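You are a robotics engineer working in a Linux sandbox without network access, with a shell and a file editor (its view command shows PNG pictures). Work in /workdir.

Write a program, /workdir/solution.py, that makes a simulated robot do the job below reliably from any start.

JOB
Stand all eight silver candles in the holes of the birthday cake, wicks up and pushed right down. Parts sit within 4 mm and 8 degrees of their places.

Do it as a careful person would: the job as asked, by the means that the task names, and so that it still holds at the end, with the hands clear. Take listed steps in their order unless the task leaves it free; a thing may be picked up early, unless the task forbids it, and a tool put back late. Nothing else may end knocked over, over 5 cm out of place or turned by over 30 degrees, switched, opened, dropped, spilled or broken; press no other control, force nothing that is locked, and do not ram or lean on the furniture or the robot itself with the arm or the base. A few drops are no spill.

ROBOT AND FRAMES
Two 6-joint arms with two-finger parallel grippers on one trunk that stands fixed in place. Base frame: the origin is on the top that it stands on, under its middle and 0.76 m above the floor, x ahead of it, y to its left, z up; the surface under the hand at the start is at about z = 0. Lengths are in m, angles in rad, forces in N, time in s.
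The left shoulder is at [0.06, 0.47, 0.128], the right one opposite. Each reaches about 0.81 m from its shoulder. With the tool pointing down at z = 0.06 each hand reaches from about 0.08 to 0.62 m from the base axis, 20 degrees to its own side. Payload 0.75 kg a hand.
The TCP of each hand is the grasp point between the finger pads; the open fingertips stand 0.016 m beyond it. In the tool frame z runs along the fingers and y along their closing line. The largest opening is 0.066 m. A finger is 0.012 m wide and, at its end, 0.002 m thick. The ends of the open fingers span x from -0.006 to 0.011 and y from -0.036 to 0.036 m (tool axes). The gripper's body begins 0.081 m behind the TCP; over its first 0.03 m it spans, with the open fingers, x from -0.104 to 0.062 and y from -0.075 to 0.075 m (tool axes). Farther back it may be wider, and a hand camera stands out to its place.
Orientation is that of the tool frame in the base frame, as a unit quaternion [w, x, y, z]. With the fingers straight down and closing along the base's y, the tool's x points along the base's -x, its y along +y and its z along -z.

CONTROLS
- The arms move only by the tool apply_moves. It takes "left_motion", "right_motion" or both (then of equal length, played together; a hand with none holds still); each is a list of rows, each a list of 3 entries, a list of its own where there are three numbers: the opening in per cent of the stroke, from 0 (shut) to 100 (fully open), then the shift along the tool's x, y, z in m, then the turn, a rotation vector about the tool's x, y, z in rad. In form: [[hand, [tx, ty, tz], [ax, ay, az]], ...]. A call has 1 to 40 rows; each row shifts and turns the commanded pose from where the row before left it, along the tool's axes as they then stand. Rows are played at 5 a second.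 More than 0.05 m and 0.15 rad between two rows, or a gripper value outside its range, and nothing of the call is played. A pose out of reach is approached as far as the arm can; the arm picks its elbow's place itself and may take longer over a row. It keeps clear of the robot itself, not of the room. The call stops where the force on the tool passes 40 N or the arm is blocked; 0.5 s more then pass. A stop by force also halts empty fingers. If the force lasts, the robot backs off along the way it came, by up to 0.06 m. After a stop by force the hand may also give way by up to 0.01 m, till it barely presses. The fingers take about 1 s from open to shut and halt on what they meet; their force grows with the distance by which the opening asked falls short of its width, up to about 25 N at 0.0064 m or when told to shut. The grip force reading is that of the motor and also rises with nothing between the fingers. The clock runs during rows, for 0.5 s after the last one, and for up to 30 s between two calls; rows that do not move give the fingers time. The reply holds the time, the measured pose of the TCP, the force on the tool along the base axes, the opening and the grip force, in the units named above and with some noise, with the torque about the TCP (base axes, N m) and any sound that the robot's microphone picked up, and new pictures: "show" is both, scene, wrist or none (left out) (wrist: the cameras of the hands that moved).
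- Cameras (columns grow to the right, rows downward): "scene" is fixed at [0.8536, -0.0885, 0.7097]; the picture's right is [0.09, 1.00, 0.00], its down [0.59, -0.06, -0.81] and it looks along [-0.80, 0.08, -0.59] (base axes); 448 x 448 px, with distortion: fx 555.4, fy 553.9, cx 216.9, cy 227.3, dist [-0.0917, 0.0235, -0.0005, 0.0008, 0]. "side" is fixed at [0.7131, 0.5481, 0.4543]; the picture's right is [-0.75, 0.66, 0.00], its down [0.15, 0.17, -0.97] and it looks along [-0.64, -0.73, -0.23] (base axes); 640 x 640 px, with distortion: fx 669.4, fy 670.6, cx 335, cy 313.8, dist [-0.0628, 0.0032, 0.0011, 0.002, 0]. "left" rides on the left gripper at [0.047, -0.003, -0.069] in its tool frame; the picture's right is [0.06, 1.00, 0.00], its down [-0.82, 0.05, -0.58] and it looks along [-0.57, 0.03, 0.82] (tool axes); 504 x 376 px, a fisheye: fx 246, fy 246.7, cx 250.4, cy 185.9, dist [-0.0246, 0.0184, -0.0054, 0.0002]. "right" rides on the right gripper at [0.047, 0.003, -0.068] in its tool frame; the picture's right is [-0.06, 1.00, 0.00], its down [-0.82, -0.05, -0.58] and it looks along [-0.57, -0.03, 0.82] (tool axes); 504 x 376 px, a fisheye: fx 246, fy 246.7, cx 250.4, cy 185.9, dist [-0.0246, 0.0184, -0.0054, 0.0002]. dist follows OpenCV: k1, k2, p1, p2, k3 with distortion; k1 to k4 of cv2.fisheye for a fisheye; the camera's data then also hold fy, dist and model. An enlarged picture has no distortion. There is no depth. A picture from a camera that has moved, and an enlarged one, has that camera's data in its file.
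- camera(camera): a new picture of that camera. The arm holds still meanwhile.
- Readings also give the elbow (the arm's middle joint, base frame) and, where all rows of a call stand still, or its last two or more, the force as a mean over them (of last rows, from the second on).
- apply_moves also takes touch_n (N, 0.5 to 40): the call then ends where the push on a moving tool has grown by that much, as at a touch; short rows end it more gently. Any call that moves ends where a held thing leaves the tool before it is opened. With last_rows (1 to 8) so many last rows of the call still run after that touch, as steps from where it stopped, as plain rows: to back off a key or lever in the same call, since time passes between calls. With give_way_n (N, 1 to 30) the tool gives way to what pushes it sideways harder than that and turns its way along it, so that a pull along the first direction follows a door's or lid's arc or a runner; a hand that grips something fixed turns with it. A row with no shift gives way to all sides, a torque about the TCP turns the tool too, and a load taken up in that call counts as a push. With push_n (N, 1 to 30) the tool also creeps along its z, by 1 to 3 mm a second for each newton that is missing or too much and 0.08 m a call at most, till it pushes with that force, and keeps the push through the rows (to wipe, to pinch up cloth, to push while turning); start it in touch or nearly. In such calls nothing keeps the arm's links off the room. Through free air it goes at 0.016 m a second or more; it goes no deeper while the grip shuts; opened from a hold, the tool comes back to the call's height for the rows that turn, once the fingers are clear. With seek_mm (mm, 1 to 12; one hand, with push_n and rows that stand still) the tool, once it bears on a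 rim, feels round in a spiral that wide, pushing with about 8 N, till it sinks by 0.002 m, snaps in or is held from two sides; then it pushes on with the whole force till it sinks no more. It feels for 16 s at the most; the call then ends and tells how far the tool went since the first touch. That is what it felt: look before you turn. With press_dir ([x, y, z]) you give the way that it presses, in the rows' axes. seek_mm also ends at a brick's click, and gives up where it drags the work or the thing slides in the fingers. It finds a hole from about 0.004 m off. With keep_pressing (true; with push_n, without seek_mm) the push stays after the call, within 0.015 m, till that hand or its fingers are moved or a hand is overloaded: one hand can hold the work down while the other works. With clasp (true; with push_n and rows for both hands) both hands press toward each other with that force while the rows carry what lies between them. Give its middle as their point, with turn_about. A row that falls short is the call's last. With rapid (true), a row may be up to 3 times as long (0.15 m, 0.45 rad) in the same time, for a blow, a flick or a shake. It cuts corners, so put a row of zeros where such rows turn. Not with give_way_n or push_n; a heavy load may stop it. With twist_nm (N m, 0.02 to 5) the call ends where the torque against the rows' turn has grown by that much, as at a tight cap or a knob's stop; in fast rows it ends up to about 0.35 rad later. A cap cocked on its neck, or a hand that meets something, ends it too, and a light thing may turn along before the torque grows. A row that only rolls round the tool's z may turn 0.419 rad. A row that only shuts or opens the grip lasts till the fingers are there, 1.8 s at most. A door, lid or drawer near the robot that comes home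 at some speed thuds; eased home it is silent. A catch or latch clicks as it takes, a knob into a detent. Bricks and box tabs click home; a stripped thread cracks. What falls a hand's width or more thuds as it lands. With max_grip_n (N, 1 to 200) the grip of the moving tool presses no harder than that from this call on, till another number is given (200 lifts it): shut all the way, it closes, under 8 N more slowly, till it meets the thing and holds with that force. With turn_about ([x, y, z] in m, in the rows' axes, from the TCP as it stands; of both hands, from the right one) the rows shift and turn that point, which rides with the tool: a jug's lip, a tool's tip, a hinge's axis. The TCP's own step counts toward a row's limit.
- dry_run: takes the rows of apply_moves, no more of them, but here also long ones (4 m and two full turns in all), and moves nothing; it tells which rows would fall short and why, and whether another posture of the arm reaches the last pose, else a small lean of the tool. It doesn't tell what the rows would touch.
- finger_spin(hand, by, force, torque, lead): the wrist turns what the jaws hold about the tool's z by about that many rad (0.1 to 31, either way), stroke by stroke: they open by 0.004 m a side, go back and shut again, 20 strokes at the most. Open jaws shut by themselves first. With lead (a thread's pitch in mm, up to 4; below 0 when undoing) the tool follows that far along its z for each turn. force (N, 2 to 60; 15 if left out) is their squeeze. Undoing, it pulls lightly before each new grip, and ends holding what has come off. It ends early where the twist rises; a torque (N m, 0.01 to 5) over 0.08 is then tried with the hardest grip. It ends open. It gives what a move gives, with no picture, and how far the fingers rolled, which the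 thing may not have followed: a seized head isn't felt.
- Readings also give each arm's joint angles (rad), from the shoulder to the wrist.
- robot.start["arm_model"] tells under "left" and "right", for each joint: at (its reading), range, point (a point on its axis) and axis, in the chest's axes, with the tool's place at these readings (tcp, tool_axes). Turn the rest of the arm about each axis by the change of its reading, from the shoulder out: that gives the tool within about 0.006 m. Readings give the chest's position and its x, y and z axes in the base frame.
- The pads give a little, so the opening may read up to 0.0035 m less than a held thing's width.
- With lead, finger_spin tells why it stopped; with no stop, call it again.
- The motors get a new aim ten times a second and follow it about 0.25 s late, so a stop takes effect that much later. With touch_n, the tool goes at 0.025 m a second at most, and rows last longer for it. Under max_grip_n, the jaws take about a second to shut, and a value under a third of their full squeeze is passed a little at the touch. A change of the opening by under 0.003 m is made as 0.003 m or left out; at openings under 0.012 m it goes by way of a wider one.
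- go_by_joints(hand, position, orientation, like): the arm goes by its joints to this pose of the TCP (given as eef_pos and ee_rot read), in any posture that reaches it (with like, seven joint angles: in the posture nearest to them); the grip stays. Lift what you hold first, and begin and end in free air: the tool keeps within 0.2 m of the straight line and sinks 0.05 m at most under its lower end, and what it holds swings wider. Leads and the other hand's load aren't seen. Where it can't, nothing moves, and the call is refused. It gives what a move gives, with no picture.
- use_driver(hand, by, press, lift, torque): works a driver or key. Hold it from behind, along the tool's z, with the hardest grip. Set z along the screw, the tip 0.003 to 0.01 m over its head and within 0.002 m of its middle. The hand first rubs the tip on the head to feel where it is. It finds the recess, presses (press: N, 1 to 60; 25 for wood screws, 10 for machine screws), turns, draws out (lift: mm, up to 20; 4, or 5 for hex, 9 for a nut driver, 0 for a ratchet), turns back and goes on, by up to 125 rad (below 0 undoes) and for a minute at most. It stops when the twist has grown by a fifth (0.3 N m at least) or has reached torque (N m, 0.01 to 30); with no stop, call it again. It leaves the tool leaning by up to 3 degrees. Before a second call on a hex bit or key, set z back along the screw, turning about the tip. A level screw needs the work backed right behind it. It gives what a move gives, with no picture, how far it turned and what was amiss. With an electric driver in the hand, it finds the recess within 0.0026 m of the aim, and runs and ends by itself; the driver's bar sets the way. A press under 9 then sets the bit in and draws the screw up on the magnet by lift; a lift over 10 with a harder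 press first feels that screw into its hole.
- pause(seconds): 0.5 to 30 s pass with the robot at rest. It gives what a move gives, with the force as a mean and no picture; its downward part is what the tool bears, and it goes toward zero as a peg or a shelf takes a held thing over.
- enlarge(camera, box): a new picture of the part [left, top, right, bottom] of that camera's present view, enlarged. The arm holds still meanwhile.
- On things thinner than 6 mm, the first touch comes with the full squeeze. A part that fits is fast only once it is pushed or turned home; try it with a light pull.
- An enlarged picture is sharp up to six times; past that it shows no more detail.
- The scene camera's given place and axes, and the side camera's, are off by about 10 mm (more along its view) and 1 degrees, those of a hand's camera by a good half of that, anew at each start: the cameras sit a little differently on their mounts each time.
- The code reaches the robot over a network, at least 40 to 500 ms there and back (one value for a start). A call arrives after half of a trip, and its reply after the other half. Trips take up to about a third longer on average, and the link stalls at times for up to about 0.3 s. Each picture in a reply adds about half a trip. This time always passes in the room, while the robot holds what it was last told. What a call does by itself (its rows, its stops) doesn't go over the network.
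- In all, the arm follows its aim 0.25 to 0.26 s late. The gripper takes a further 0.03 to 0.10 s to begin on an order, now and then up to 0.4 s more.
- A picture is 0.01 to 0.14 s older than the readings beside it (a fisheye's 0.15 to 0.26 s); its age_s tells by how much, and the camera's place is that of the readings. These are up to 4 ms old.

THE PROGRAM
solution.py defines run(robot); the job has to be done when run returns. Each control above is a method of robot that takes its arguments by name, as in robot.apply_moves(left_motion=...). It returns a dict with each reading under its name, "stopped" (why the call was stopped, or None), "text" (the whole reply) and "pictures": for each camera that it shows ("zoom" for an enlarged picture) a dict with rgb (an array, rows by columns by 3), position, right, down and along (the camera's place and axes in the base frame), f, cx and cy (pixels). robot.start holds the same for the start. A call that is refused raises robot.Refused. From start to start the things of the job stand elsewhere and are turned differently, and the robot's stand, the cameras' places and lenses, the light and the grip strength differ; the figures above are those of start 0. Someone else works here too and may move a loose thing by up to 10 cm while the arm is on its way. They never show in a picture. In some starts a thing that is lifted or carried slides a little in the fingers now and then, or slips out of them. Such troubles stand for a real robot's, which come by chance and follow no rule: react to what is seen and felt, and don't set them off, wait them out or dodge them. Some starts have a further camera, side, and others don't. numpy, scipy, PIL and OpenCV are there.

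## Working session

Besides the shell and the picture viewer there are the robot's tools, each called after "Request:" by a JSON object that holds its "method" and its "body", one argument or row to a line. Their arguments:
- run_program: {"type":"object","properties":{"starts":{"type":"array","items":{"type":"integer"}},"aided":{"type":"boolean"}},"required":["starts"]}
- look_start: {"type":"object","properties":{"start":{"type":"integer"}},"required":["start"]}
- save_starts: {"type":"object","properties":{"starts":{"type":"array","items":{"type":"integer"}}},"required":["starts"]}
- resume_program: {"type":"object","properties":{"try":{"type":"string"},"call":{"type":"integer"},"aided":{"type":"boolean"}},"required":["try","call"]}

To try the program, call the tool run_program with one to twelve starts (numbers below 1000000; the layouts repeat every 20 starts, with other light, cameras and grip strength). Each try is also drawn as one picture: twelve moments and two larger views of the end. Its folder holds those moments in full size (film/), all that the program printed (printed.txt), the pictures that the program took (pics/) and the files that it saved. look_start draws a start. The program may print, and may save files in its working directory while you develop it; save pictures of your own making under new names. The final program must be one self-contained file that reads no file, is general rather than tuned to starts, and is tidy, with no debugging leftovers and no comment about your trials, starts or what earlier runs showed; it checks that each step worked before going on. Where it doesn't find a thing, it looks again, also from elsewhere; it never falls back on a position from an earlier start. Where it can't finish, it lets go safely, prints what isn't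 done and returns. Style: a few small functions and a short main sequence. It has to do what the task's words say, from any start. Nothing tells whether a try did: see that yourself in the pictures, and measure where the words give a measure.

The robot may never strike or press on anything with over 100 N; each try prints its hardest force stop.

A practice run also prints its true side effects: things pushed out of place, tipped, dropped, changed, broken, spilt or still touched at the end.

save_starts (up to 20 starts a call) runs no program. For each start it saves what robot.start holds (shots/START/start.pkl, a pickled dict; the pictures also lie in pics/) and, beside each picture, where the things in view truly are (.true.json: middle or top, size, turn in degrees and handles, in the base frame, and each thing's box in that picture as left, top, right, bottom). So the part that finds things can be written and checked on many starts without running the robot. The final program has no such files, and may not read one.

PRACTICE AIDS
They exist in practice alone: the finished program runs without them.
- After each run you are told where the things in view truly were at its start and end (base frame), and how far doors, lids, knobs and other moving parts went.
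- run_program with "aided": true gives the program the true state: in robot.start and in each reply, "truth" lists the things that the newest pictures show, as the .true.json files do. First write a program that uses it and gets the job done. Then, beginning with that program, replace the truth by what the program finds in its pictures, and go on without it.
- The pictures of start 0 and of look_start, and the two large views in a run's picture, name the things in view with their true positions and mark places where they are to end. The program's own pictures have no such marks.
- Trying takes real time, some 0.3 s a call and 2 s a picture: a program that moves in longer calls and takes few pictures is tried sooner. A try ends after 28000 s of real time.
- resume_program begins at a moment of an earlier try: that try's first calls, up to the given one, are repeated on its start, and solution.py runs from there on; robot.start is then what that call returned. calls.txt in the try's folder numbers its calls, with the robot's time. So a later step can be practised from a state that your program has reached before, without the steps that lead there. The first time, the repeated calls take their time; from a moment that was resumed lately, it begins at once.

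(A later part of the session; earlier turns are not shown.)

```bash
cd /workdir; python3 -c "
import json,pickle,numpy as np
for i in range(20):
    T={}
    for cam in ['scene','side','left','right']:
        for t in json.load(open(f'shots/{i}/pics/000_{cam}.true.json'))['things']:
            key=(t['name'],tuple(t['centre']))
            T[key]=t
    s=pickle.load(open(f'shots/{i}/start.pkl','rb'))
    cs=sorted([t['centre'] for t in T.values() if 'birthday candle' in t['name']],key=lambda c:c[1])
    cake=[(t['centre'],t['yaw']) for t in T.values() if 'birthday cake' in t['name']]
    bl=[(t['centre'],t['size'],t['yaw'],t['foot_top_z']) for t in T.values() if 'block' in t['name']]
    print(i,'cake',cake,'n',len(cs),cs[0] if cs else None,cs[-1] if cs else None,bl,'L',s['left_eef_pos'],'R',s['right_eef_pos'])
    print('    ',[(t['centre'],t['yaw']) for t in T.values() if 'pick' in t['name']], set(t['name'] for t in T.values())-{'silver birthday candle','pearl cake pick','chocolate birthday cake','glass cake stand','lighter trigger','lighter safety slide','red candle lighter'})
"
```

```text
0 cake [([0.47, -0.07, 0.157], 0.0)] n 8 [0.198, -0.17, 0.072] [0.203, 0.124, 0.072] [] L [0.2632, 0.1184, 0.3501] R [0.3051, -0.1785, 0.3505]
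     [([0.496, -0.138, 0.242], -90.0), ([0.496, 0.01, 0.237], 90.0), ([0.561, -0.066, 0.252], 0.0)] set()
1 cake [([0.47, -0.07, 0.157], 0.0)] n 8 [0.246, -0.178, 0.072] [0.179, 0.108, 0.072] [([0.213, -0.035, 0.016], [0.33, 0.05, 0.032], -77.0, [0.0, 0.032])] L [0.3009, 0.4695, 0.3445] R [0.2619, -0.1215, 0.3497]
     [([0.496, -0.138, 0.242], -90.0), ([0.496, 0.01, 0.237], 90.0), ([0.561, -0.066, 0.252], 0.0)] {'black mobile phone', 'wooden candle block', 'greeting card', 'phone side button'}
2 cake [([0.47, -0.07, 0.157], 0.0)] n 8 [0.251, -0.175, 0.072] [0.201, 0.115, 0.072] [([0.226, -0.03, 0.016], [0.33, 0.05, 0.032], -80.0, [0.0, 0.032])] L [0.2688, 0.1071, 0.3498] R [0.2644, -0.1158, 0.3498]
     [([0.496, -0.138, 0.242], -90.0), ([0.496, 0.01, 0.237], 90.0), ([0.561, -0.066, 0.252], 0.0)] {'wooden candle block'}
3 cake [] n 8 [0.24, -0.135, 0.072] [0.235, 0.159, 0.072] [] L [0.2603, 0.1262, 0.35] R [0.3008, -0.4699, 0.3255]
     [([0.496, 0.011, 0.237], 90.0)] {'camera battery flap', 'black compact camera', 'camera wrist strap', 'blue shaker lid', 'blue flip cap', 'camera power button', 'camera shutter button'}
4 cake [([0.47, -0.17, 0.157], 0.0)] n 8 [0.202, -0.199, 0.072] [0.246, 0.092, 0.072] [([0.224, -0.053, 0.016], [0.33, 0.05, 0.032], -98.0, [0.0, 0.032])] L [0.301, 0.4699, 0.3453] R [0.2836, -0.2118, 0.3506]
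     [([0.496, -0.238, 0.242], -90.0), ([0.496, -0.09, 0.237], 90.0), ([0.561, -0.166, 0.252], 0.0)] {'black mobile phone', 'wooden candle block', 'greeting card'}
5 cake [([0.47, -0.07, 0.157], 0.0)] n 8 [0.235, -0.196, 0.072] [0.137, 0.081, 0.072] [] L [0.3007, 0.4698, 0.3252] R [0.3027, -0.182, 0.3502]
     [([0.496, -0.138, 0.242], -90.0), ([0.561, -0.066, 0.252], 0.0), ([0.496, 0.01, 0.237], 90.0)] {'black mobile phone', 'greeting card', 'phone side button'}
6 cake [] n 8 [0.242, -0.138, 0.072] [0.219, 0.155, 0.072] [] L [0.26, 0.1259, 0.35] R [0.3007, -0.4697, 0.3248]
     [([0.496, 0.011, 0.237], 90.0)] {'camera battery flap', 'black compact camera', 'camera wrist strap', 'blue shaker lid', 'blue flip cap', 'camera power button', 'camera shutter button'}
7 cake [([0.47, -0.07, 0.157], 0.0)] n 8 [0.188, -0.19, 0.072] [0.24, 0.1, 0.072] [([0.214, -0.045, 0.016], [0.33, 0.05, 0.032], -100.0, [0.0, 0.032])] L [0.3009, 0.4707, 0.3443] R [0.2615, -0.1222, 0.3498]
     [([0.496, -0.138, 0.242], -90.0), ([0.496, 0.011, 0.237], 90.0), ([0.561, -0.066, 0.252], 0.0)] {'black mobile phone', 'wooden candle block', 'greeting card', 'phone side button'}
8 cake [] n 8 [0.181, -0.153, 0.072] [0.251, 0.133, 0.072] [] L [0.2691, 0.1065, 0.35] R [0.3006, -0.4698, 0.3255]
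     [([0.496, 0.011, 0.237], 90.0)] {'camera battery flap', 'black compact camera', 'camera wrist strap', 'blue shaker lid', 'blue flip cap', 'camera power button', 'camera shutter button'}
9 cake [([0.47, -0.12, 0.157], 0.0)] n 8 [0.151, -0.226, 0.072] [0.216, 0.06, 0.072] [] L [0.3009, 0.47, 0.325] R [0.2686, -0.2302, 0.3516]
     [([0.496, -0.188, 0.242], -90.0), ([0.496, -0.04, 0.237], 90.0), ([0.561, -0.116, 0.252], 0.0)] {'black mobile phone', 'greeting card', 'phone side button'}
10 cake [] n 8 [0.211, -0.133, 0.072] [0.236, 0.16, 0.072] [] L [0.2661, 0.113, 0.3501] R [0.3007, -0.4703, 0.3253]
     [([0.496, 0.011, 0.237], 90.0)] {'camera battery flap', 'black compact camera', 'camera wrist strap', 'blue shaker lid', 'blue flip cap', 'camera power button', 'camera shutter button'}
11 cake [([0.47, -0.12, 0.157], 0.0)] n 8 [0.221, -0.176, 0.072] [0.22, 0.118, 0.072] [([0.22, -0.029, 0.016], [0.33, 0.05, 0.032], -90.0, [0.0, 0.032])] L [0.269, 0.1055, 0.3491] R [0.2623, -0.1206, 0.3504]
     [([0.496, -0.188, 0.242], -90.0), ([0.496, -0.04, 0.237], 90.0), ([0.561, -0.116, 0.252], 0.0)] {'wooden candle block'}
12 cake [] n 8 [0.237, -0.099, 0.072] [0.236, 0.195, 0.072] [] L [0.3042, 0.1815, 0.3501] R [0.3012, -0.4703, 0.325]
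     [([0.496, 0.011, 0.237], 90.0)] {'camera battery flap', 'black compact camera', 'camera wrist strap', 'blue shaker lid', 'blue flip cap', 'camera power button', 'camera shutter button'}
13 cake [([0.47, -0.12, 0.157], 0.0)] n 8 [0.215, -0.199, 0.072] [0.222, 0.095, 0.072] [] L [0.301, 0.4701, 0.325] R [0.2813, -0.214, 0.3506]
     [([0.496, -0.188, 0.242], -90.0), ([0.496, -0.04, 0.237], 90.0), ([0.561, -0.116, 0.252], 0.0)] {'black mobile phone', 'greeting card', 'phone side button'}
14 cake [([0.47, -0.07, 0.157], 0.0)] n 8 [0.151, -0.18, 0.072] [0.253, 0.096, 0.072] [([0.202, -0.042, 0.016], [0.33, 0.05, 0.032], -110.0, [0.0, 0.032])] L [0.301, 0.4702, 0.3432] R [0.2625, -0.1183, 0.3502]
     [([0.496, -0.138, 0.242], -90.0), ([0.496, 0.011, 0.237], 90.0), ([0.561, -0.066, 0.252], 0.0)] {'black mobile phone', 'wooden candle block', 'greeting card', 'phone side button'}
15 cake [([0.47, -0.12, 0.157], 0.0)] n 8 [0.236, -0.18, 0.072] [0.229, 0.114, 0.072] [([0.233, -0.033, 0.016], [0.33, 0.05, 0.032], -89.0, [0.0, 0.032])] L [0.3007, 0.4702, 0.3444] R [0.2504, -0.1435, 0.35]
     [([0.496, -0.188, 0.242], -90.0), ([0.496, -0.04, 0.237], 90.0), ([0.561, -0.116, 0.252], 0.0)] {'black mobile phone', 'wooden candle block', 'greeting card'}
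16 cake [] n 8 [0.199, -0.108, 0.072] [0.204, 0.186, 0.072] [] L [0.2562, 0.1344, 0.3507] R [0.3009, -0.4701, 0.3251]
     [([0.496, 0.011, 0.237], 90.0)] {'camera battery flap', 'black compact camera', 'camera wrist strap', 'blue shaker lid', 'blue flip cap', 'camera power button', 'camera shutter button'}
17 cake [] n 8 [0.203, -0.115, 0.072] [0.215, 0.179, 0.072] [] L [0.2573, 0.1328, 0.3501] R [0.3006, -0.4696, 0.3252]
     [([0.496, 0.011, 0.237], 90.0)] {'camera battery flap', 'black compact camera', 'camera wrist strap', 'blue shaker lid', 'blue flip cap', 'camera power button', 'camera shutter button'}
18 cake [([0.47, -0.07, 0.157], 0.0)] n 8 [0.235, -0.166, 0.072] [0.126, 0.107, 0.072] [] L [0.301, 0.4704, 0.3464] R [0.266, -0.1123, 0.3499]
     [([0.496, -0.138, 0.242], -90.0), ([0.496, 0.01, 0.237], 90.0), ([0.561, -0.066, 0.252], 0.0)] {'black mobile phone', 'greeting card', 'phone side button'}
19 cake [([0.47, -0.07, 0.157], 0.0)] n 8 [0.148, -0.137, 0.072] [0.251, 0.138, 0.072] [] L [0.3008, 0.4705, 0.3432] R [0.2631, -0.1173, 0.3501]
     [([0.496, -0.138, 0.242], -90.0), ([0.496, 0.011, 0.237], 90.0), ([0.561, -0.066, 0.252], 0.0)] {'black mobile phone', 'greeting card', 'phone side button'}
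```

```bash
cd /workdir; python3 -c "
import cv2
ims=[cv2.resize(cv2.imread(f'shots/0/pics/000_{c}.png'),None,fx=2,fy=2,interpolation=cv2.INTER_CUBIC) for c in ['left','right']]
import numpy as np
cv2.imwrite('viz/a.png',np.hstack(ims))
"
```

```text
(no output)
```

View /workdir/viz/a.png

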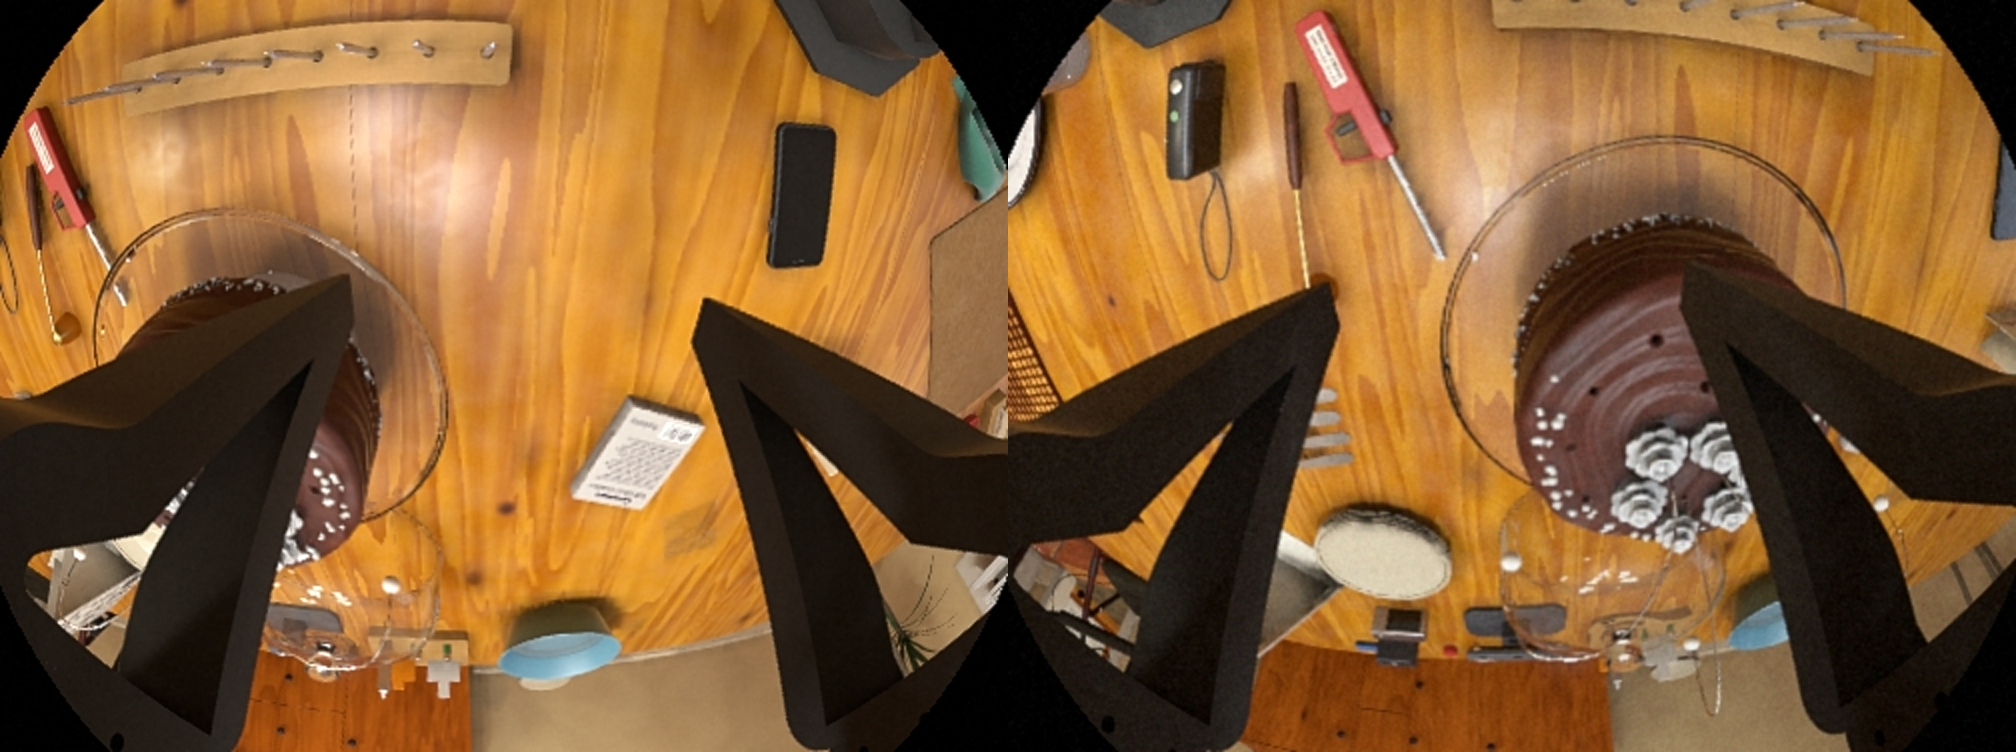

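Request:
{"method": "look_start", "body": {
  "start": 9
}}

```text
time: 0.0
left_eef_pos: [0.3009, 0.47, 0.325]
left_ee_rot: [-0.006, 0.002, 1.0, 0.002]
left_ft_force: [-0.1, -0.1, -0.5]
left_moment: [-0.02, 0.0, -0.02]
left_grip_width: 0.0659
left_grip_force: 0.0
left_joint angles: [0.002, -0.333, 0.0, 1.587, -0.003, 1.901, -0.003]
left_elbow: [0.018, 0.4701, 0.431]
right_eef_pos: [0.2686, -0.2302, 0.3516]
right_ee_rot: [-0.003, -0.001, 1.0, -0.005]
right_ft_force: [0.1, 0.0, -0.4]
right_moment: [0.01, -0.07, 0.0]
right_grip_width: 0.0659
right_grip_force: 0.0
right_joint angles: [0.855, -0.045, 0.0, 1.203, -0.002, 1.997, 0.852]
right_elbow: [0.09, -0.4358, 0.43]
chest position: [0.0001, 0.0002, 0.1281]
chest axes: [[1.0, -0.0004, 0.0], [0.0004, 1.0, 0.0], [0.0, 0.0, 1.0]]
pictures: runs/002_start9/pics/000_scene.png, runs/002_start9/pics/000_right.png, runs/002_start9/pics/000_left.png, runs/002_start9/pics/000_side.png
```

View /workdir/runs/002_start9/pics/000_scene.png

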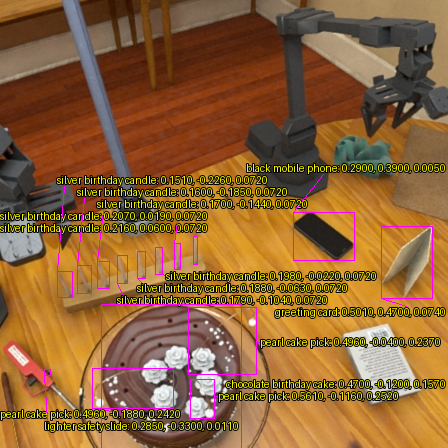

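```bash
cd /workdir; ls -R runs; python3 -c "
import cv2
im=cv2.imread('shots/9/pics/000_scene.png')[280:448,60:260]
cv2.imwrite('viz/a.png',cv2.resize(im,None,fx=5,fy=5,interpolation=cv2.INTER_CUBIC))
"
```

```text
runs:
002_start9

runs/002_start9:
pics

runs/002_start9/pics:
000_left.json
000_left.png
000_right.json
000_right.png
000_scene.json
000_scene.png
000_side.json
000_side.png
```

View /workdir/viz/a.png

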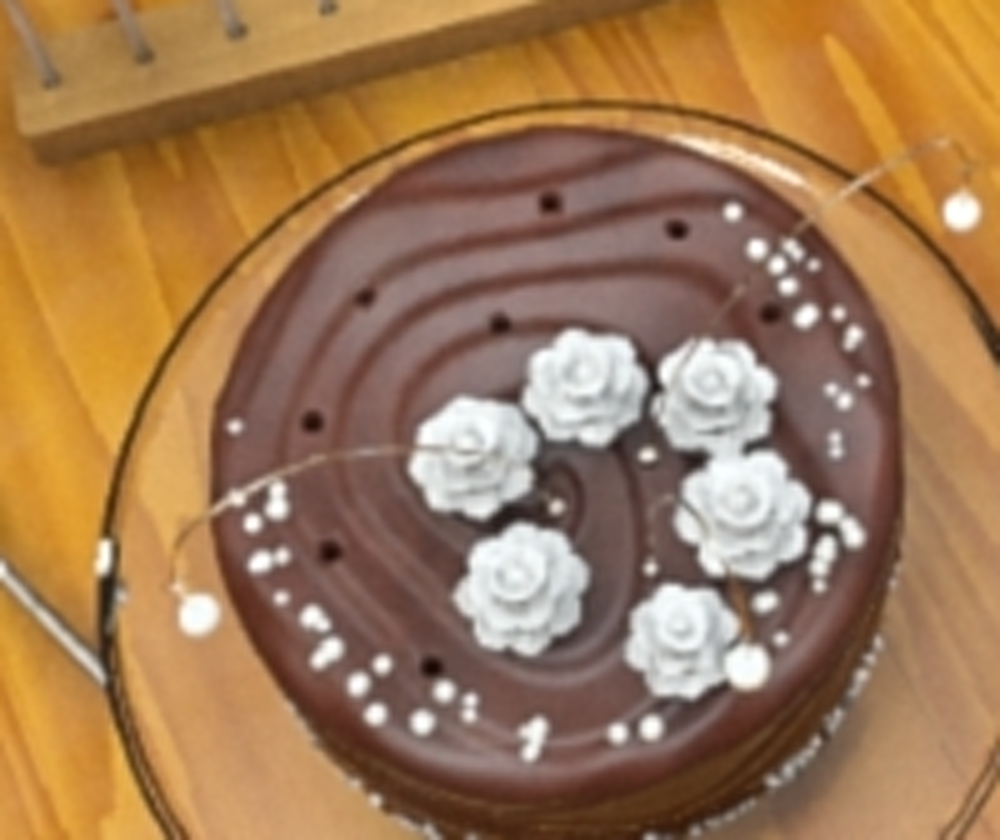

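```bash
cd /workdir; cat > lib.py <<'EOF'
import numpy as np, cv2, json, pickle
def project(p, P):
    P=np.asarray(P,float); sh=P.shape[:-1]
    d=P.reshape(-1,3)-np.asarray(p['position'])
    x=d@np.asarray(p['right']); y=d@np.asarray(p['down']); z=d@np.asarray(p['along'])
    k=p.get('dist'); fy=p.get('fy',p['f'])
    if p.get('model')=='fisheye':
        r=np.hypot(x,y); th=np.arctan2(r,z); t2=th*th
        td=th*(1+t2*(k[0]+t2*(k[1]+t2*(k[2]+t2*k[3]))))
        s=td/np.maximum(r,1e-12); u=x*s; v=y*s
    else:
        u=x/z; v=y/z
        if k is not None:
            r2=u*u+v*v; rad=1+r2*(k[0]+r2*(k[1]+r2*k[4]))
            u,v=u*rad+2*k[2]*u*v+k[3]*(r2+2*u*u), v*rad+k[2]*(r2+2*v*v)+2*k[3]*u*v
    return np.stack([u*p['f']+p['cx'],v*fy+p['cy']],-1).reshape(sh+(2,))
def rectify(p,c,z,half=0.13,res=0.0006):
    n=int(2*half/res); a=(np.arange(n)-n/2)*res
    X,Y=np.meshgrid(c[0]+a,c[1]+a,indexing='ij')
    uv=project(p,np.stack([X,Y,np.full_like(X,z)],-1)).astype(np.float32)
    return cv2.remap(p['rgb'],uv[...,0],uv[...,1],cv2.INTER_CUBIC)
def start(i): return pickle.load(open(f'/workdir/shots/{i}/start.pkl','rb'))
def truth(i):
    T={}
    for cam in ['scene','side','left','right']:
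        try:
            for t in json.load(open(f'/workdir/shots/{i}/pics/000_{cam}.true.json'))['things']:
                T[(t['name'],tuple(t['centre']))]=t
        except FileNotFoundError: pass
    return list(T.values())
EOF
python3 -c "
from lib import *
ims=[]
for i in range(20):
    s=start(i); T=truth(i)
    pk=[t for t in T if 'pick' in t['name'] and t['yaw']==90][0]
    c=[0.47,pk['centre'][1]-0.08]
    im=rectify(s['pictures']['scene'],c,0.195,res=0.00065)[:,:,::-1].copy()
    cv2.putText(im,str(i),(5,25),0,0.8,(0,255,0),2)
    ims.append(im)
cv2.imwrite('viz/a.png',np.vstack([np.hstack(ims[r*5:r*5+5]) for r in range(4)]))
"
```

```text
(no output)
```

View /workdir/viz/a.png

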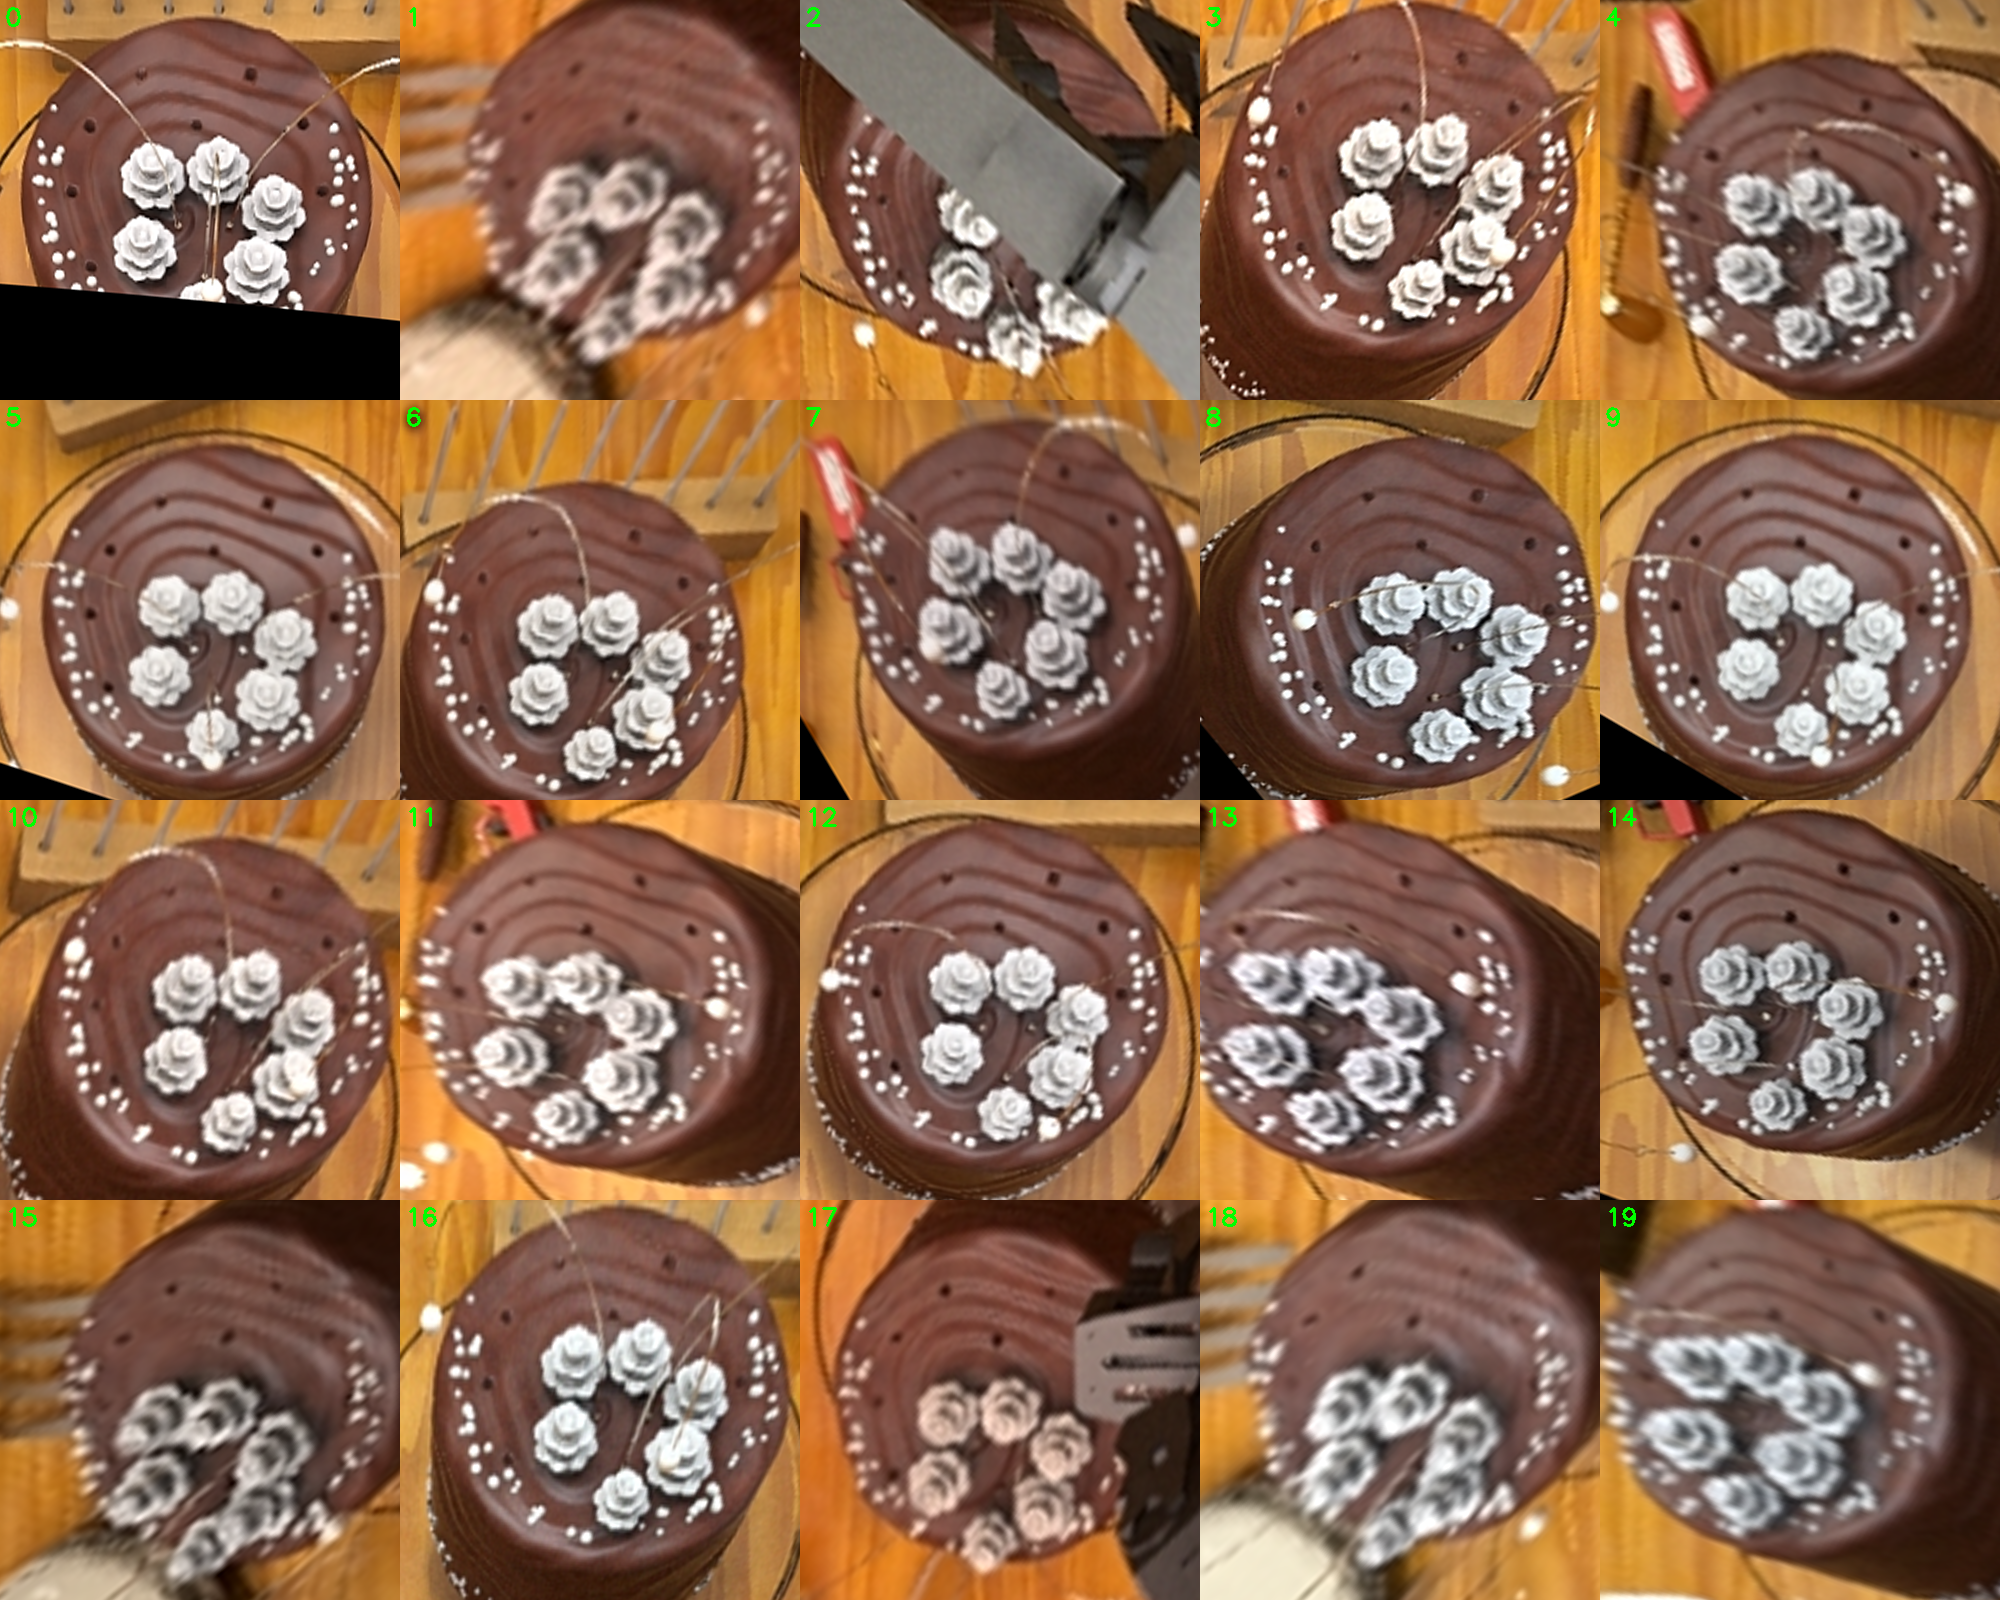

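```bash
cd /workdir; cat > kin.py <<'EOF'
import numpy as np
from scipy.spatial.transform import Rotation as Rot
def rot(v): return Rot.from_rotvec(v).as_matrix()
def quat2R(q): return Rot.from_quat([q[1],q[2],q[3],q[0]]).as_matrix()
def R2quat(R):
    q=Rot.from_matrix(R).as_quat(); return [float(q[3]),float(q[0]),float(q[1]),float(q[2])]
DOWN=np.diag([-1.,1,-1])
def attitude(heading,tilt):
    return rot([0,0,heading])@rot([0,-tilt,0])@DOWN
class Kin:
    def __init__(s,start,side):
        m=start['arm_model'][side]
        s.at=np.array(m['at']); s.range=np.array(m['range']); s.pt=np.array(m['point'])+start['chest position']; s.ax=np.array(m['axis'])
        s.tcp=np.array(m['tcp'])+start['chest position']; s.R=np.array(m['tool_axes']).T
        u,_,v=np.linalg.svd(s.R); s.R=u@v
    def fk(s,q,jac=False):
        R=np.eye(3); t=np.zeros(3); P=[];A=[]
        for i in range(7):
            P.append(R@s.pt[i]+t); A.append(R@s.ax[i])
            Ri=rot(s.ax[i]*(q[i]-s.at[i]))
            t=t+R@(s.pt[i]-Ri@s.pt[i]); R=R@Ri
        p=R@s.tcp+t
        if jac:
            P=np.array(P);A=np.array(A)
            return p,R@s.R,np.vstack([np.cross(A,p-P).T,A.T]),P
        return p,R@s.R
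    def ik(s,p,R,q0=None):
        q=np.array(s.at if q0 is None else q0,float)
        for it in range(100):
            a,B,J,_=s.fk(q,True)
            e=np.r_[p-a,0.2*Rot.from_matrix(R@B.T).as_rotvec()]
            if np.linalg.norm(e)<1e-5: break
            J=J*np.array([1,1,1,.2,.2,.2])[:,None]
            dq=J.T@np.linalg.solve(J@J.T+1e-4*np.eye(6),e)
            q=np.clip(q+dq*min(1,0.3/np.abs(dq).max()),s.range[:,0],s.range[:,1])
        return q,np.linalg.norm(e)
EOF
python3 -c "
from lib import *; from kin import *
np.set_printoptions(precision=3,suppress=True)
s=start(0); k=Kin(s,'right')
print(k.fk(k.at), quat2R(s['right_ee_rot']))
for p,h,t in [((0.36,-0.18,0.32),45,30),((0.395,-0.104,0.3),45,45),((0.469,0.01,0.3),50,55),((0.469,0.01,0.3),20,55),((0.516,-0.138,0.3),90,55),((0.516,-0.138,0.3),110,65),((0.2,-0.17,0.09),65,55),((0.2,0.19,0.09),78,55),((0.15,-0.226,0.09),70,55)]:
    print(p,h,t,k.ik(np.array(p),attitude(np.radians(h),np.radians(t))))
"
```

```text
(array([ 0.305, -0.178,  0.35 ]), array([[-1.   , -0.004, -0.008],
       [-0.004,  1.   , -0.01 ],
       [ 0.008, -0.01 , -1.   ]])) [[-1.    -0.004 -0.008]
 [-0.004  1.    -0.01 ]
 [ 0.008 -0.01  -1.   ]]
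(0.36, -0.18, 0.32) 45 30 (array([ 0.763, -0.119,  0.   ,  1.489,  0.012,  1.25 , -0.024]), np.float64(1.3320528332227201e-06))
(0.395, -0.104, 0.3) 45 45 (array([ 0.847, -0.014,  0.   ,  1.543, -0.059,  0.829,  0.083]), np.float64(7.551241111403361e-06))
(0.469, 0.01, 0.3) 50 55 (array([ 0.862,  0.388,  0.   ,  1.078,  0.013,  0.716, -0.017]), np.float64(1.6709119582476167e-06))
(0.469, 0.01, 0.3) 20 55 (array([ 1.029,  0.517,  0.   ,  0.869, -0.647,  1.024,  0.808]), np.float64(1.3295763036316006e-06))
(0.516, -0.138, 0.3) 90 55 (array([ 0.354,  0.473,  0.   ,  0.942,  0.899,  1.379, -1.236]), np.float64(1.0356393213722815e-06))
(0.516, -0.138, 0.3) 110 65 (array([ 0.303,  0.797,  0.   ,  0.472,  1.163,  1.737, -1.314]), np.float64(2.8082887140676493e-06))
(0.2, -0.17, 0.09) 65 55 (array([ 1.133, -0.287,  0.   ,  2.721, -0.004, -0.252,  0.003]), np.float64(6.545698042777267e-06))
(0.2, 0.19, 0.09) 78 55 (array([ 1.362,  0.682,  0.   ,  1.295, -0.001,  0.205,  0.001]), np.float64(2.7203093315515236e-06))
(0.15, -0.226, 0.09) 70 55 (array([ 1.209, -0.617,  0.   ,  2.929, -0.081, -0.13 ,  0.072]), np.float64(7.555567381811214e-06))
```

```bash
cd /workdir; cat > dev.py <<'EOF'
import numpy as np, pickle, os
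from kin import *
np.set_printoptions(precision=4,suppress=True,linewidth=200)
class Arm:
    def __init__(s,robot,side):
        s.robot=robot; s.side=side; s.kin=Kin(robot.start,side) if 'arm_model' in robot.start else None
        s.read(robot.start); s.cp=s.p.copy(); s.cR=s.R.copy(); s.open=100.0
    def read(s,r):
        s.last=r
        s.p=np.array(r[s.side+'_eef_pos']); s.q=np.array(r[s.side+'_joint angles']); s.R=quat2R(r[s.side+'_ee_rot'])
        s.f=np.array(r[s.side+'_ft_force']); s.w=r[s.side+'_grip_width']
    def rows(s,p,R,step=0.02,turn=0.08):
        d=np.array(p)-s.cp; w=Rot.from_matrix(s.cR.T@R).as_rotvec()
        n=int(max(1,np.ceil(np.linalg.norm(d)/step),np.ceil(np.linalg.norm(w)/turn)))
        rows=[]
        for i in range(n):
            rows.append([s.open,(s.cR.T@d/n).tolist(),(w/n).tolist()]); s.cR=s.cR@rot(w/n)
        s.cp=np.array(p,float)
        return rows
    def play(s,rows,**kw):
        for i in range(0,len(rows),40):
            r=s.robot.apply_moves(**{s.side+'_motion':rows[i:i+40]},**kw); s.read(r)
            if r['stopped']: print('STOPPED',r['stopped']); break
        return r
    def go(s,p,R=None,step=0.02,turn=0.08,**kw):
        return s.play(s.rows(p,s.cR if R is None else R,step,turn),**kw)
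    def grip(s,o,**kw):
        s.open=float(o); return s.play([[s.open,[0,0,0],[0,0,0]]],**kw)
    def report(s,tag=''):
        print(tag,s.side,'t',s.last['time'],'p',s.p,'err mm',(s.p-s.cp)*1e3,'rot deg',np.degrees(Rot.from_matrix(s.R@s.cR.T).as_rotvec()).round(2),'q',s.q,'f',s.f,'w',s.w,s.last[s.side+'_grip_force'])
def att(h,t): return attitude(np.radians(h),np.radians(t))
EOF
cat > solution.py <<'EOF'
import sys,os
print(os.getcwd(), os.listdir('.'), os.path.exists('/workdir/dev.py'))
sys.path.insert(0,'/workdir')
from dev import *
def run(robot):
    R=Arm(robot,'right'); L=Arm(robot,'left')
    log=[]
    def shot(cam,box=None):
        r=robot.camera(camera=cam) if box is None else robot.enlarge(camera=cam,box=box)
        log.append(r); return r
    r=R.go([0.36,-0.18,0.33],att(45,20)); R.report(); print(r['text']); print(r.keys())
    r=shot('right'); print(r['text']); print(r.keys())
    r=shot('right',[126,0,378,188]); print(r['text']); print({k:v for k,v in r['pictures']['zoom'].items() if k!='rgb'},r['pictures']['zoom']['rgb'].shape)
    R.go([0.38,-0.16,0.29],att(45,20)); R.report(); shot('right'); shot('side')
    L.go([0.36,0.06,0.33],att(-45,25)); L.report(); shot('left'); shot('side'); shot('scene')
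    R.go([0.33,-0.2,0.29],att(45,45)); R.report(); shot('right')
    R.grip(0); R.report(); shot('right'); shot('left')
    pickle.dump(log,open('log.pkl','wb'))
EOF
```

```text
(no output)
```

Request:
{"method": "run_program", "body": {
  "starts": [0],
  "aided": true
}}

```text
start 0: the program ran to its end; ended at 19 s after 15 calls; force stops 0; side effects: none; picture: runs/003_start0/film.png
truly, at the start (base frame, m): silver birthday candle middle [0.203, 0.124, 0.072], turned 179.0 degrees; silver birthday candle middle [0.202, 0.082, 0.072], turned 179.0 degrees; silver birthday candle middle [0.202, 0.04, 0.072], turned 179.0 degrees; silver birthday candle middle [0.201, -0.002, 0.072], turned 179.0 degrees; silver birthday candle middle [0.2, -0.044, 0.072], turned 179.0 degrees; silver birthday candle middle [0.199, -0.086, 0.072], turned 179.0 degrees; silver birthday candle middle [0.199, -0.128, 0.072], turned 179.0 degrees; silver birthday candle middle [0.198, -0.17, 0.072], turned 179.0 degrees; pearl cake pick middle [0.496, -0.138, 0.242], turned -90.0 degrees; pearl cake pick middle [0.496, 0.01, 0.237], turned 90.0 degrees; chocolate birthday cake middle [0.47, -0.07, 0.157], turned 0.0 degrees; pearl cake pick middle [0.561, -0.066, 0.252], turned 0.0 degrees; glass cake stand middle [0.47, -0.07, 0.053], turned 180.0 degrees; lighter safety slide middle [0.285, -0.28, 0.011], slid to -0.0 (shut 0.0, open 0.008); lighter trigger middle [0.289, -0.314, 0.011], slid to -0.0 (shut 0.0, open 0.007); red candle lighter middle [0.305, -0.304, 0.011], turned 20.0 degrees
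truly, at the end (base frame, m): silver birthday candle middle [0.203, 0.124, 0.072], turned 179.0 degrees; silver birthday candle middle [0.202, 0.082, 0.072], turned 179.0 degrees; silver birthday candle middle [0.202, 0.04, 0.072], turned 179.0 degrees; silver birthday candle middle [0.201, -0.002, 0.072], turned 179.0 degrees; silver birthday candle middle [0.2, -0.044, 0.072], turned 179.0 degrees; silver birthday candle middle [0.199, -0.086, 0.072], turned 179.0 degrees; silver birthday candle middle [0.199, -0.128, 0.072], turned 179.0 degrees; silver birthday candle middle [0.198, -0.17, 0.072], turned 179.0 degrees; pearl cake pick middle [0.496, 0.01, 0.237], turned 90.0 degrees; pearl cake pick middle [0.496, -0.138, 0.242], turned -90.0 degrees; chocolate birthday cake middle [0.47, -0.07, 0.157], turned 0.0 degrees; pearl cake pick middle [0.561, -0.066, 0.252], turned 0.0 degrees; glass cake stand middle [0.47, -0.07, 0.053], turned 180.0 degrees; lighter safety slide middle [0.285, -0.28, 0.011], slid to -0.0 (shut 0.0, open 0.008); lighter trigger middle [0.289, -0.314, 0.011], slid to -0.0 (shut 0.0, open 0.007); red candle lighter middle [0.305, -0.304, 0.011], turned 20.0 degrees
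truly, parts that move: lighter safety slide slides from 0 (shut) to 8 (open) mm: -0 at the start, -0 to -0 on the way, -0 at the end; lighter trigger slides from 0 (shut) to 7 (open) mm: -0 at the start, -0 to -0 on the way, -0 at the end
/runs/003_start0 ['.link', 'solution.py', 'printed.txt', 'pics'] True
 right t 3.0 p [ 0.3613 -0.1785  0.3252] err mm [ 1.3  1.5 -4.8] rot deg [-0.79  0.63 -0.21] q [ 0.768  0.026  0.     1.248  0.003  1.536 -0.016] f [6.5 6.6 5.4] w 0.066 0.1
time: 3.0
left_eef_pos: [0.263, 0.1184, 0.3503]
left_ee_rot: [-0.004, 0.003, 1.0, 0.005]
left_ft_force: [-2.1, 3.2, -3.5]
left_moment: [-0.06, -0.1, 0.0]
left_grip_width: 0.066
left_grip_force: 0.1
left_joint angles: [1.045, 0.33, 0.0, 0.689, 0.003, 2.138, 1.04]
left_elbow: [0.137, 0.3371, 0.3928]
right_eef_pos: [0.3613, -0.1785, 0.3252]
right_ee_rot: [0.153, -0.376, 0.912, 0.062]
right_ft_force: [6.5, 6.6, 5.4]
right_moment: [-0.22, 0.11, -0.03]
right_grip_width: 0.066
right_grip_force: 0.1
right_joint angles: [0.768, 0.026, 0.0, 1.248, 0.003, 1.536, -0.016]
right_elbow: [0.1081, -0.4229, 0.426]
right joints allow a turn about the tool's z of: [2.967, -2.967]
chest position: [-0.0, 0.0001, 0.1279]
chest axes: [[1.0, 0.0, 0.0], [0.0, 1.0, 0.0], [0.0, 0.0, 1.0]]
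dict_keys(['stopped', 'text', 'time', 'left_eef_pos', 'left_ee_rot', 'left_ft_force', 'left_moment', 'left_grip_width', 'left_grip_force', 'left_joint angles', 'left_elbow', 'right_eef_pos', 'right_ee_rot', 'right_ft_force', 'right_moment', 'right_grip_width', 'right_grip_force', 'right_joint angles', 'right_elbow', "right joints allow a turn about the tool's z of", 'chest position', 'chest axes', 'truth', 'pictures'])
taken
dict_keys(['stopped', 'text', 'taken', 'truth', 'pictures'])
1.38 times; it has an f, cx and cy of its own
{'position': array([ 0.3124, -0.224 ,  0.3744]), 'right': array([-0.6647,  0.7469,  0.0184]), 'down': array([0.4485, 0.3791, 0.8095]), 'along': array([ 0.5975,  0.5463, -0.5869]), 'f': 340.6, 'cx': 247.6, 'cy': 436.3, 'age_s': 0.179} (504, 504, 3)
 right t 5.9 p [ 0.3785 -0.1616  0.2941] err mm [-1.5 -1.6  4.1] rot deg [ 0.02 -0.18 -0.01] q [ 0.768  0.07   0.     1.306  0.003  1.415 -0.017] f [ 0.4 -0.3  3.8] w 0.066 0.0
 left t 10.5 p [0.3616 0.0592 0.3207] err mm [ 1.6 -0.8 -9.3] rot deg [0.87 0.66 0.08] q [ 0.967  0.319  0.     0.878 -0.077  1.536  0.169] f [  6.5 -10.7   7.4] w 0.066 0.0
 right t 14.7 p [ 0.3315 -0.2002  0.2887] err mm [ 1.5 -0.2 -1.3] rot deg [-0.28  0.57 -0.37] q [ 0.782 -0.384  0.     1.944  0.     0.805  0.003] f [4.1 3.7 3. ] w 0.066 0.0
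 right t 17.3 p [ 0.3313 -0.2005  0.2877] err mm [ 1.3 -0.5 -2.3] rot deg [-0.43  0.3  -0.05] q [ 0.782 -0.386  0.     1.95   0.     0.801 -0.003] f [3.8 3.1 1.7] w 0.0 19.7
```

```bash
cd /workdir; ls -R runs/003_start0; cat runs/003_start0/calls.txt | cut -c1-200; cat > mont.py <<'EOF'
import sys,cv2,numpy as np
def mont(files,out,cols=3,h=600,label=True):
    ims=[]
    for f in files:
        im=cv2.imread(f) if isinstance(f,str) else f
        im=cv2.resize(im,(int(im.shape[1]*h/im.shape[0]),h),interpolation=cv2.INTER_CUBIC if h>im.shape[0] else cv2.INTER_AREA)
        if isinstance(f,str) and label: cv2.putText(im,f.split('/')[-1][:-4],(5,20),0,0.6,(0,255,0),2)
        ims.append(im)
    rows=[np.hstack(ims[i:i+cols]) for i in range(0,len(ims),cols)]
    W=max(r.shape[1] for r in rows)
    cv2.imwrite(out,np.vstack([np.pad(r,((0,0),(0,W-r.shape[1]),(0,0))) for r in rows]))
if __name__=='__main__':
    mont(sys.argv[3:],'/workdir/viz/a.png',int(sys.argv[1]),int(sys.argv[2]))
EOF
python3 mont.py 3 500 $(ls runs/003_start0/pics/*.png | grep -v 000_)
```

```text
runs/003_start0:
calls.txt
film
film.png
log.pkl
pics
printed.txt
solution.py

runs/003_start0/film:
00_0s.png
01_0s.png
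02_6s.png
03_6s.png
04_11s.png
05_11s.png
06_12s.png
07_12s.png
08_18s.png
09_18s.png
10_19s.png
11_19s.png

runs/003_start0/pics:
000_left.json
000_left.png
000_right.json
000_right.png
000_scene.json
000_scene.png
000_side.json
000_side.png
002_right.json
002_right.png
003_zoom.json
003_zoom.png
006_right.json
006_right.png
007_side.json
007_side.png
009_left.json
009_left.png
011_side.json
011_side.png
012_scene.json
012_scene.png
014_right.json
014_right.png
016_right.json
016_right.png
018_left.json
018_left.png
1 3.0 s apply_moves
2 3.4 s camera
3 4.1 s enlarge
4 5.9 s apply_moves
5 6.4 s camera
6 7.0 s camera
7 10.5 s apply_moves
8 11.0 s camera
9 11.7 s camera
10 12.3 s camera
11 14.7 s apply_moves
12 15.1 s camera
13 17.3 s apply_moves
14 17.7 s camera
15 18.4 s camera
```

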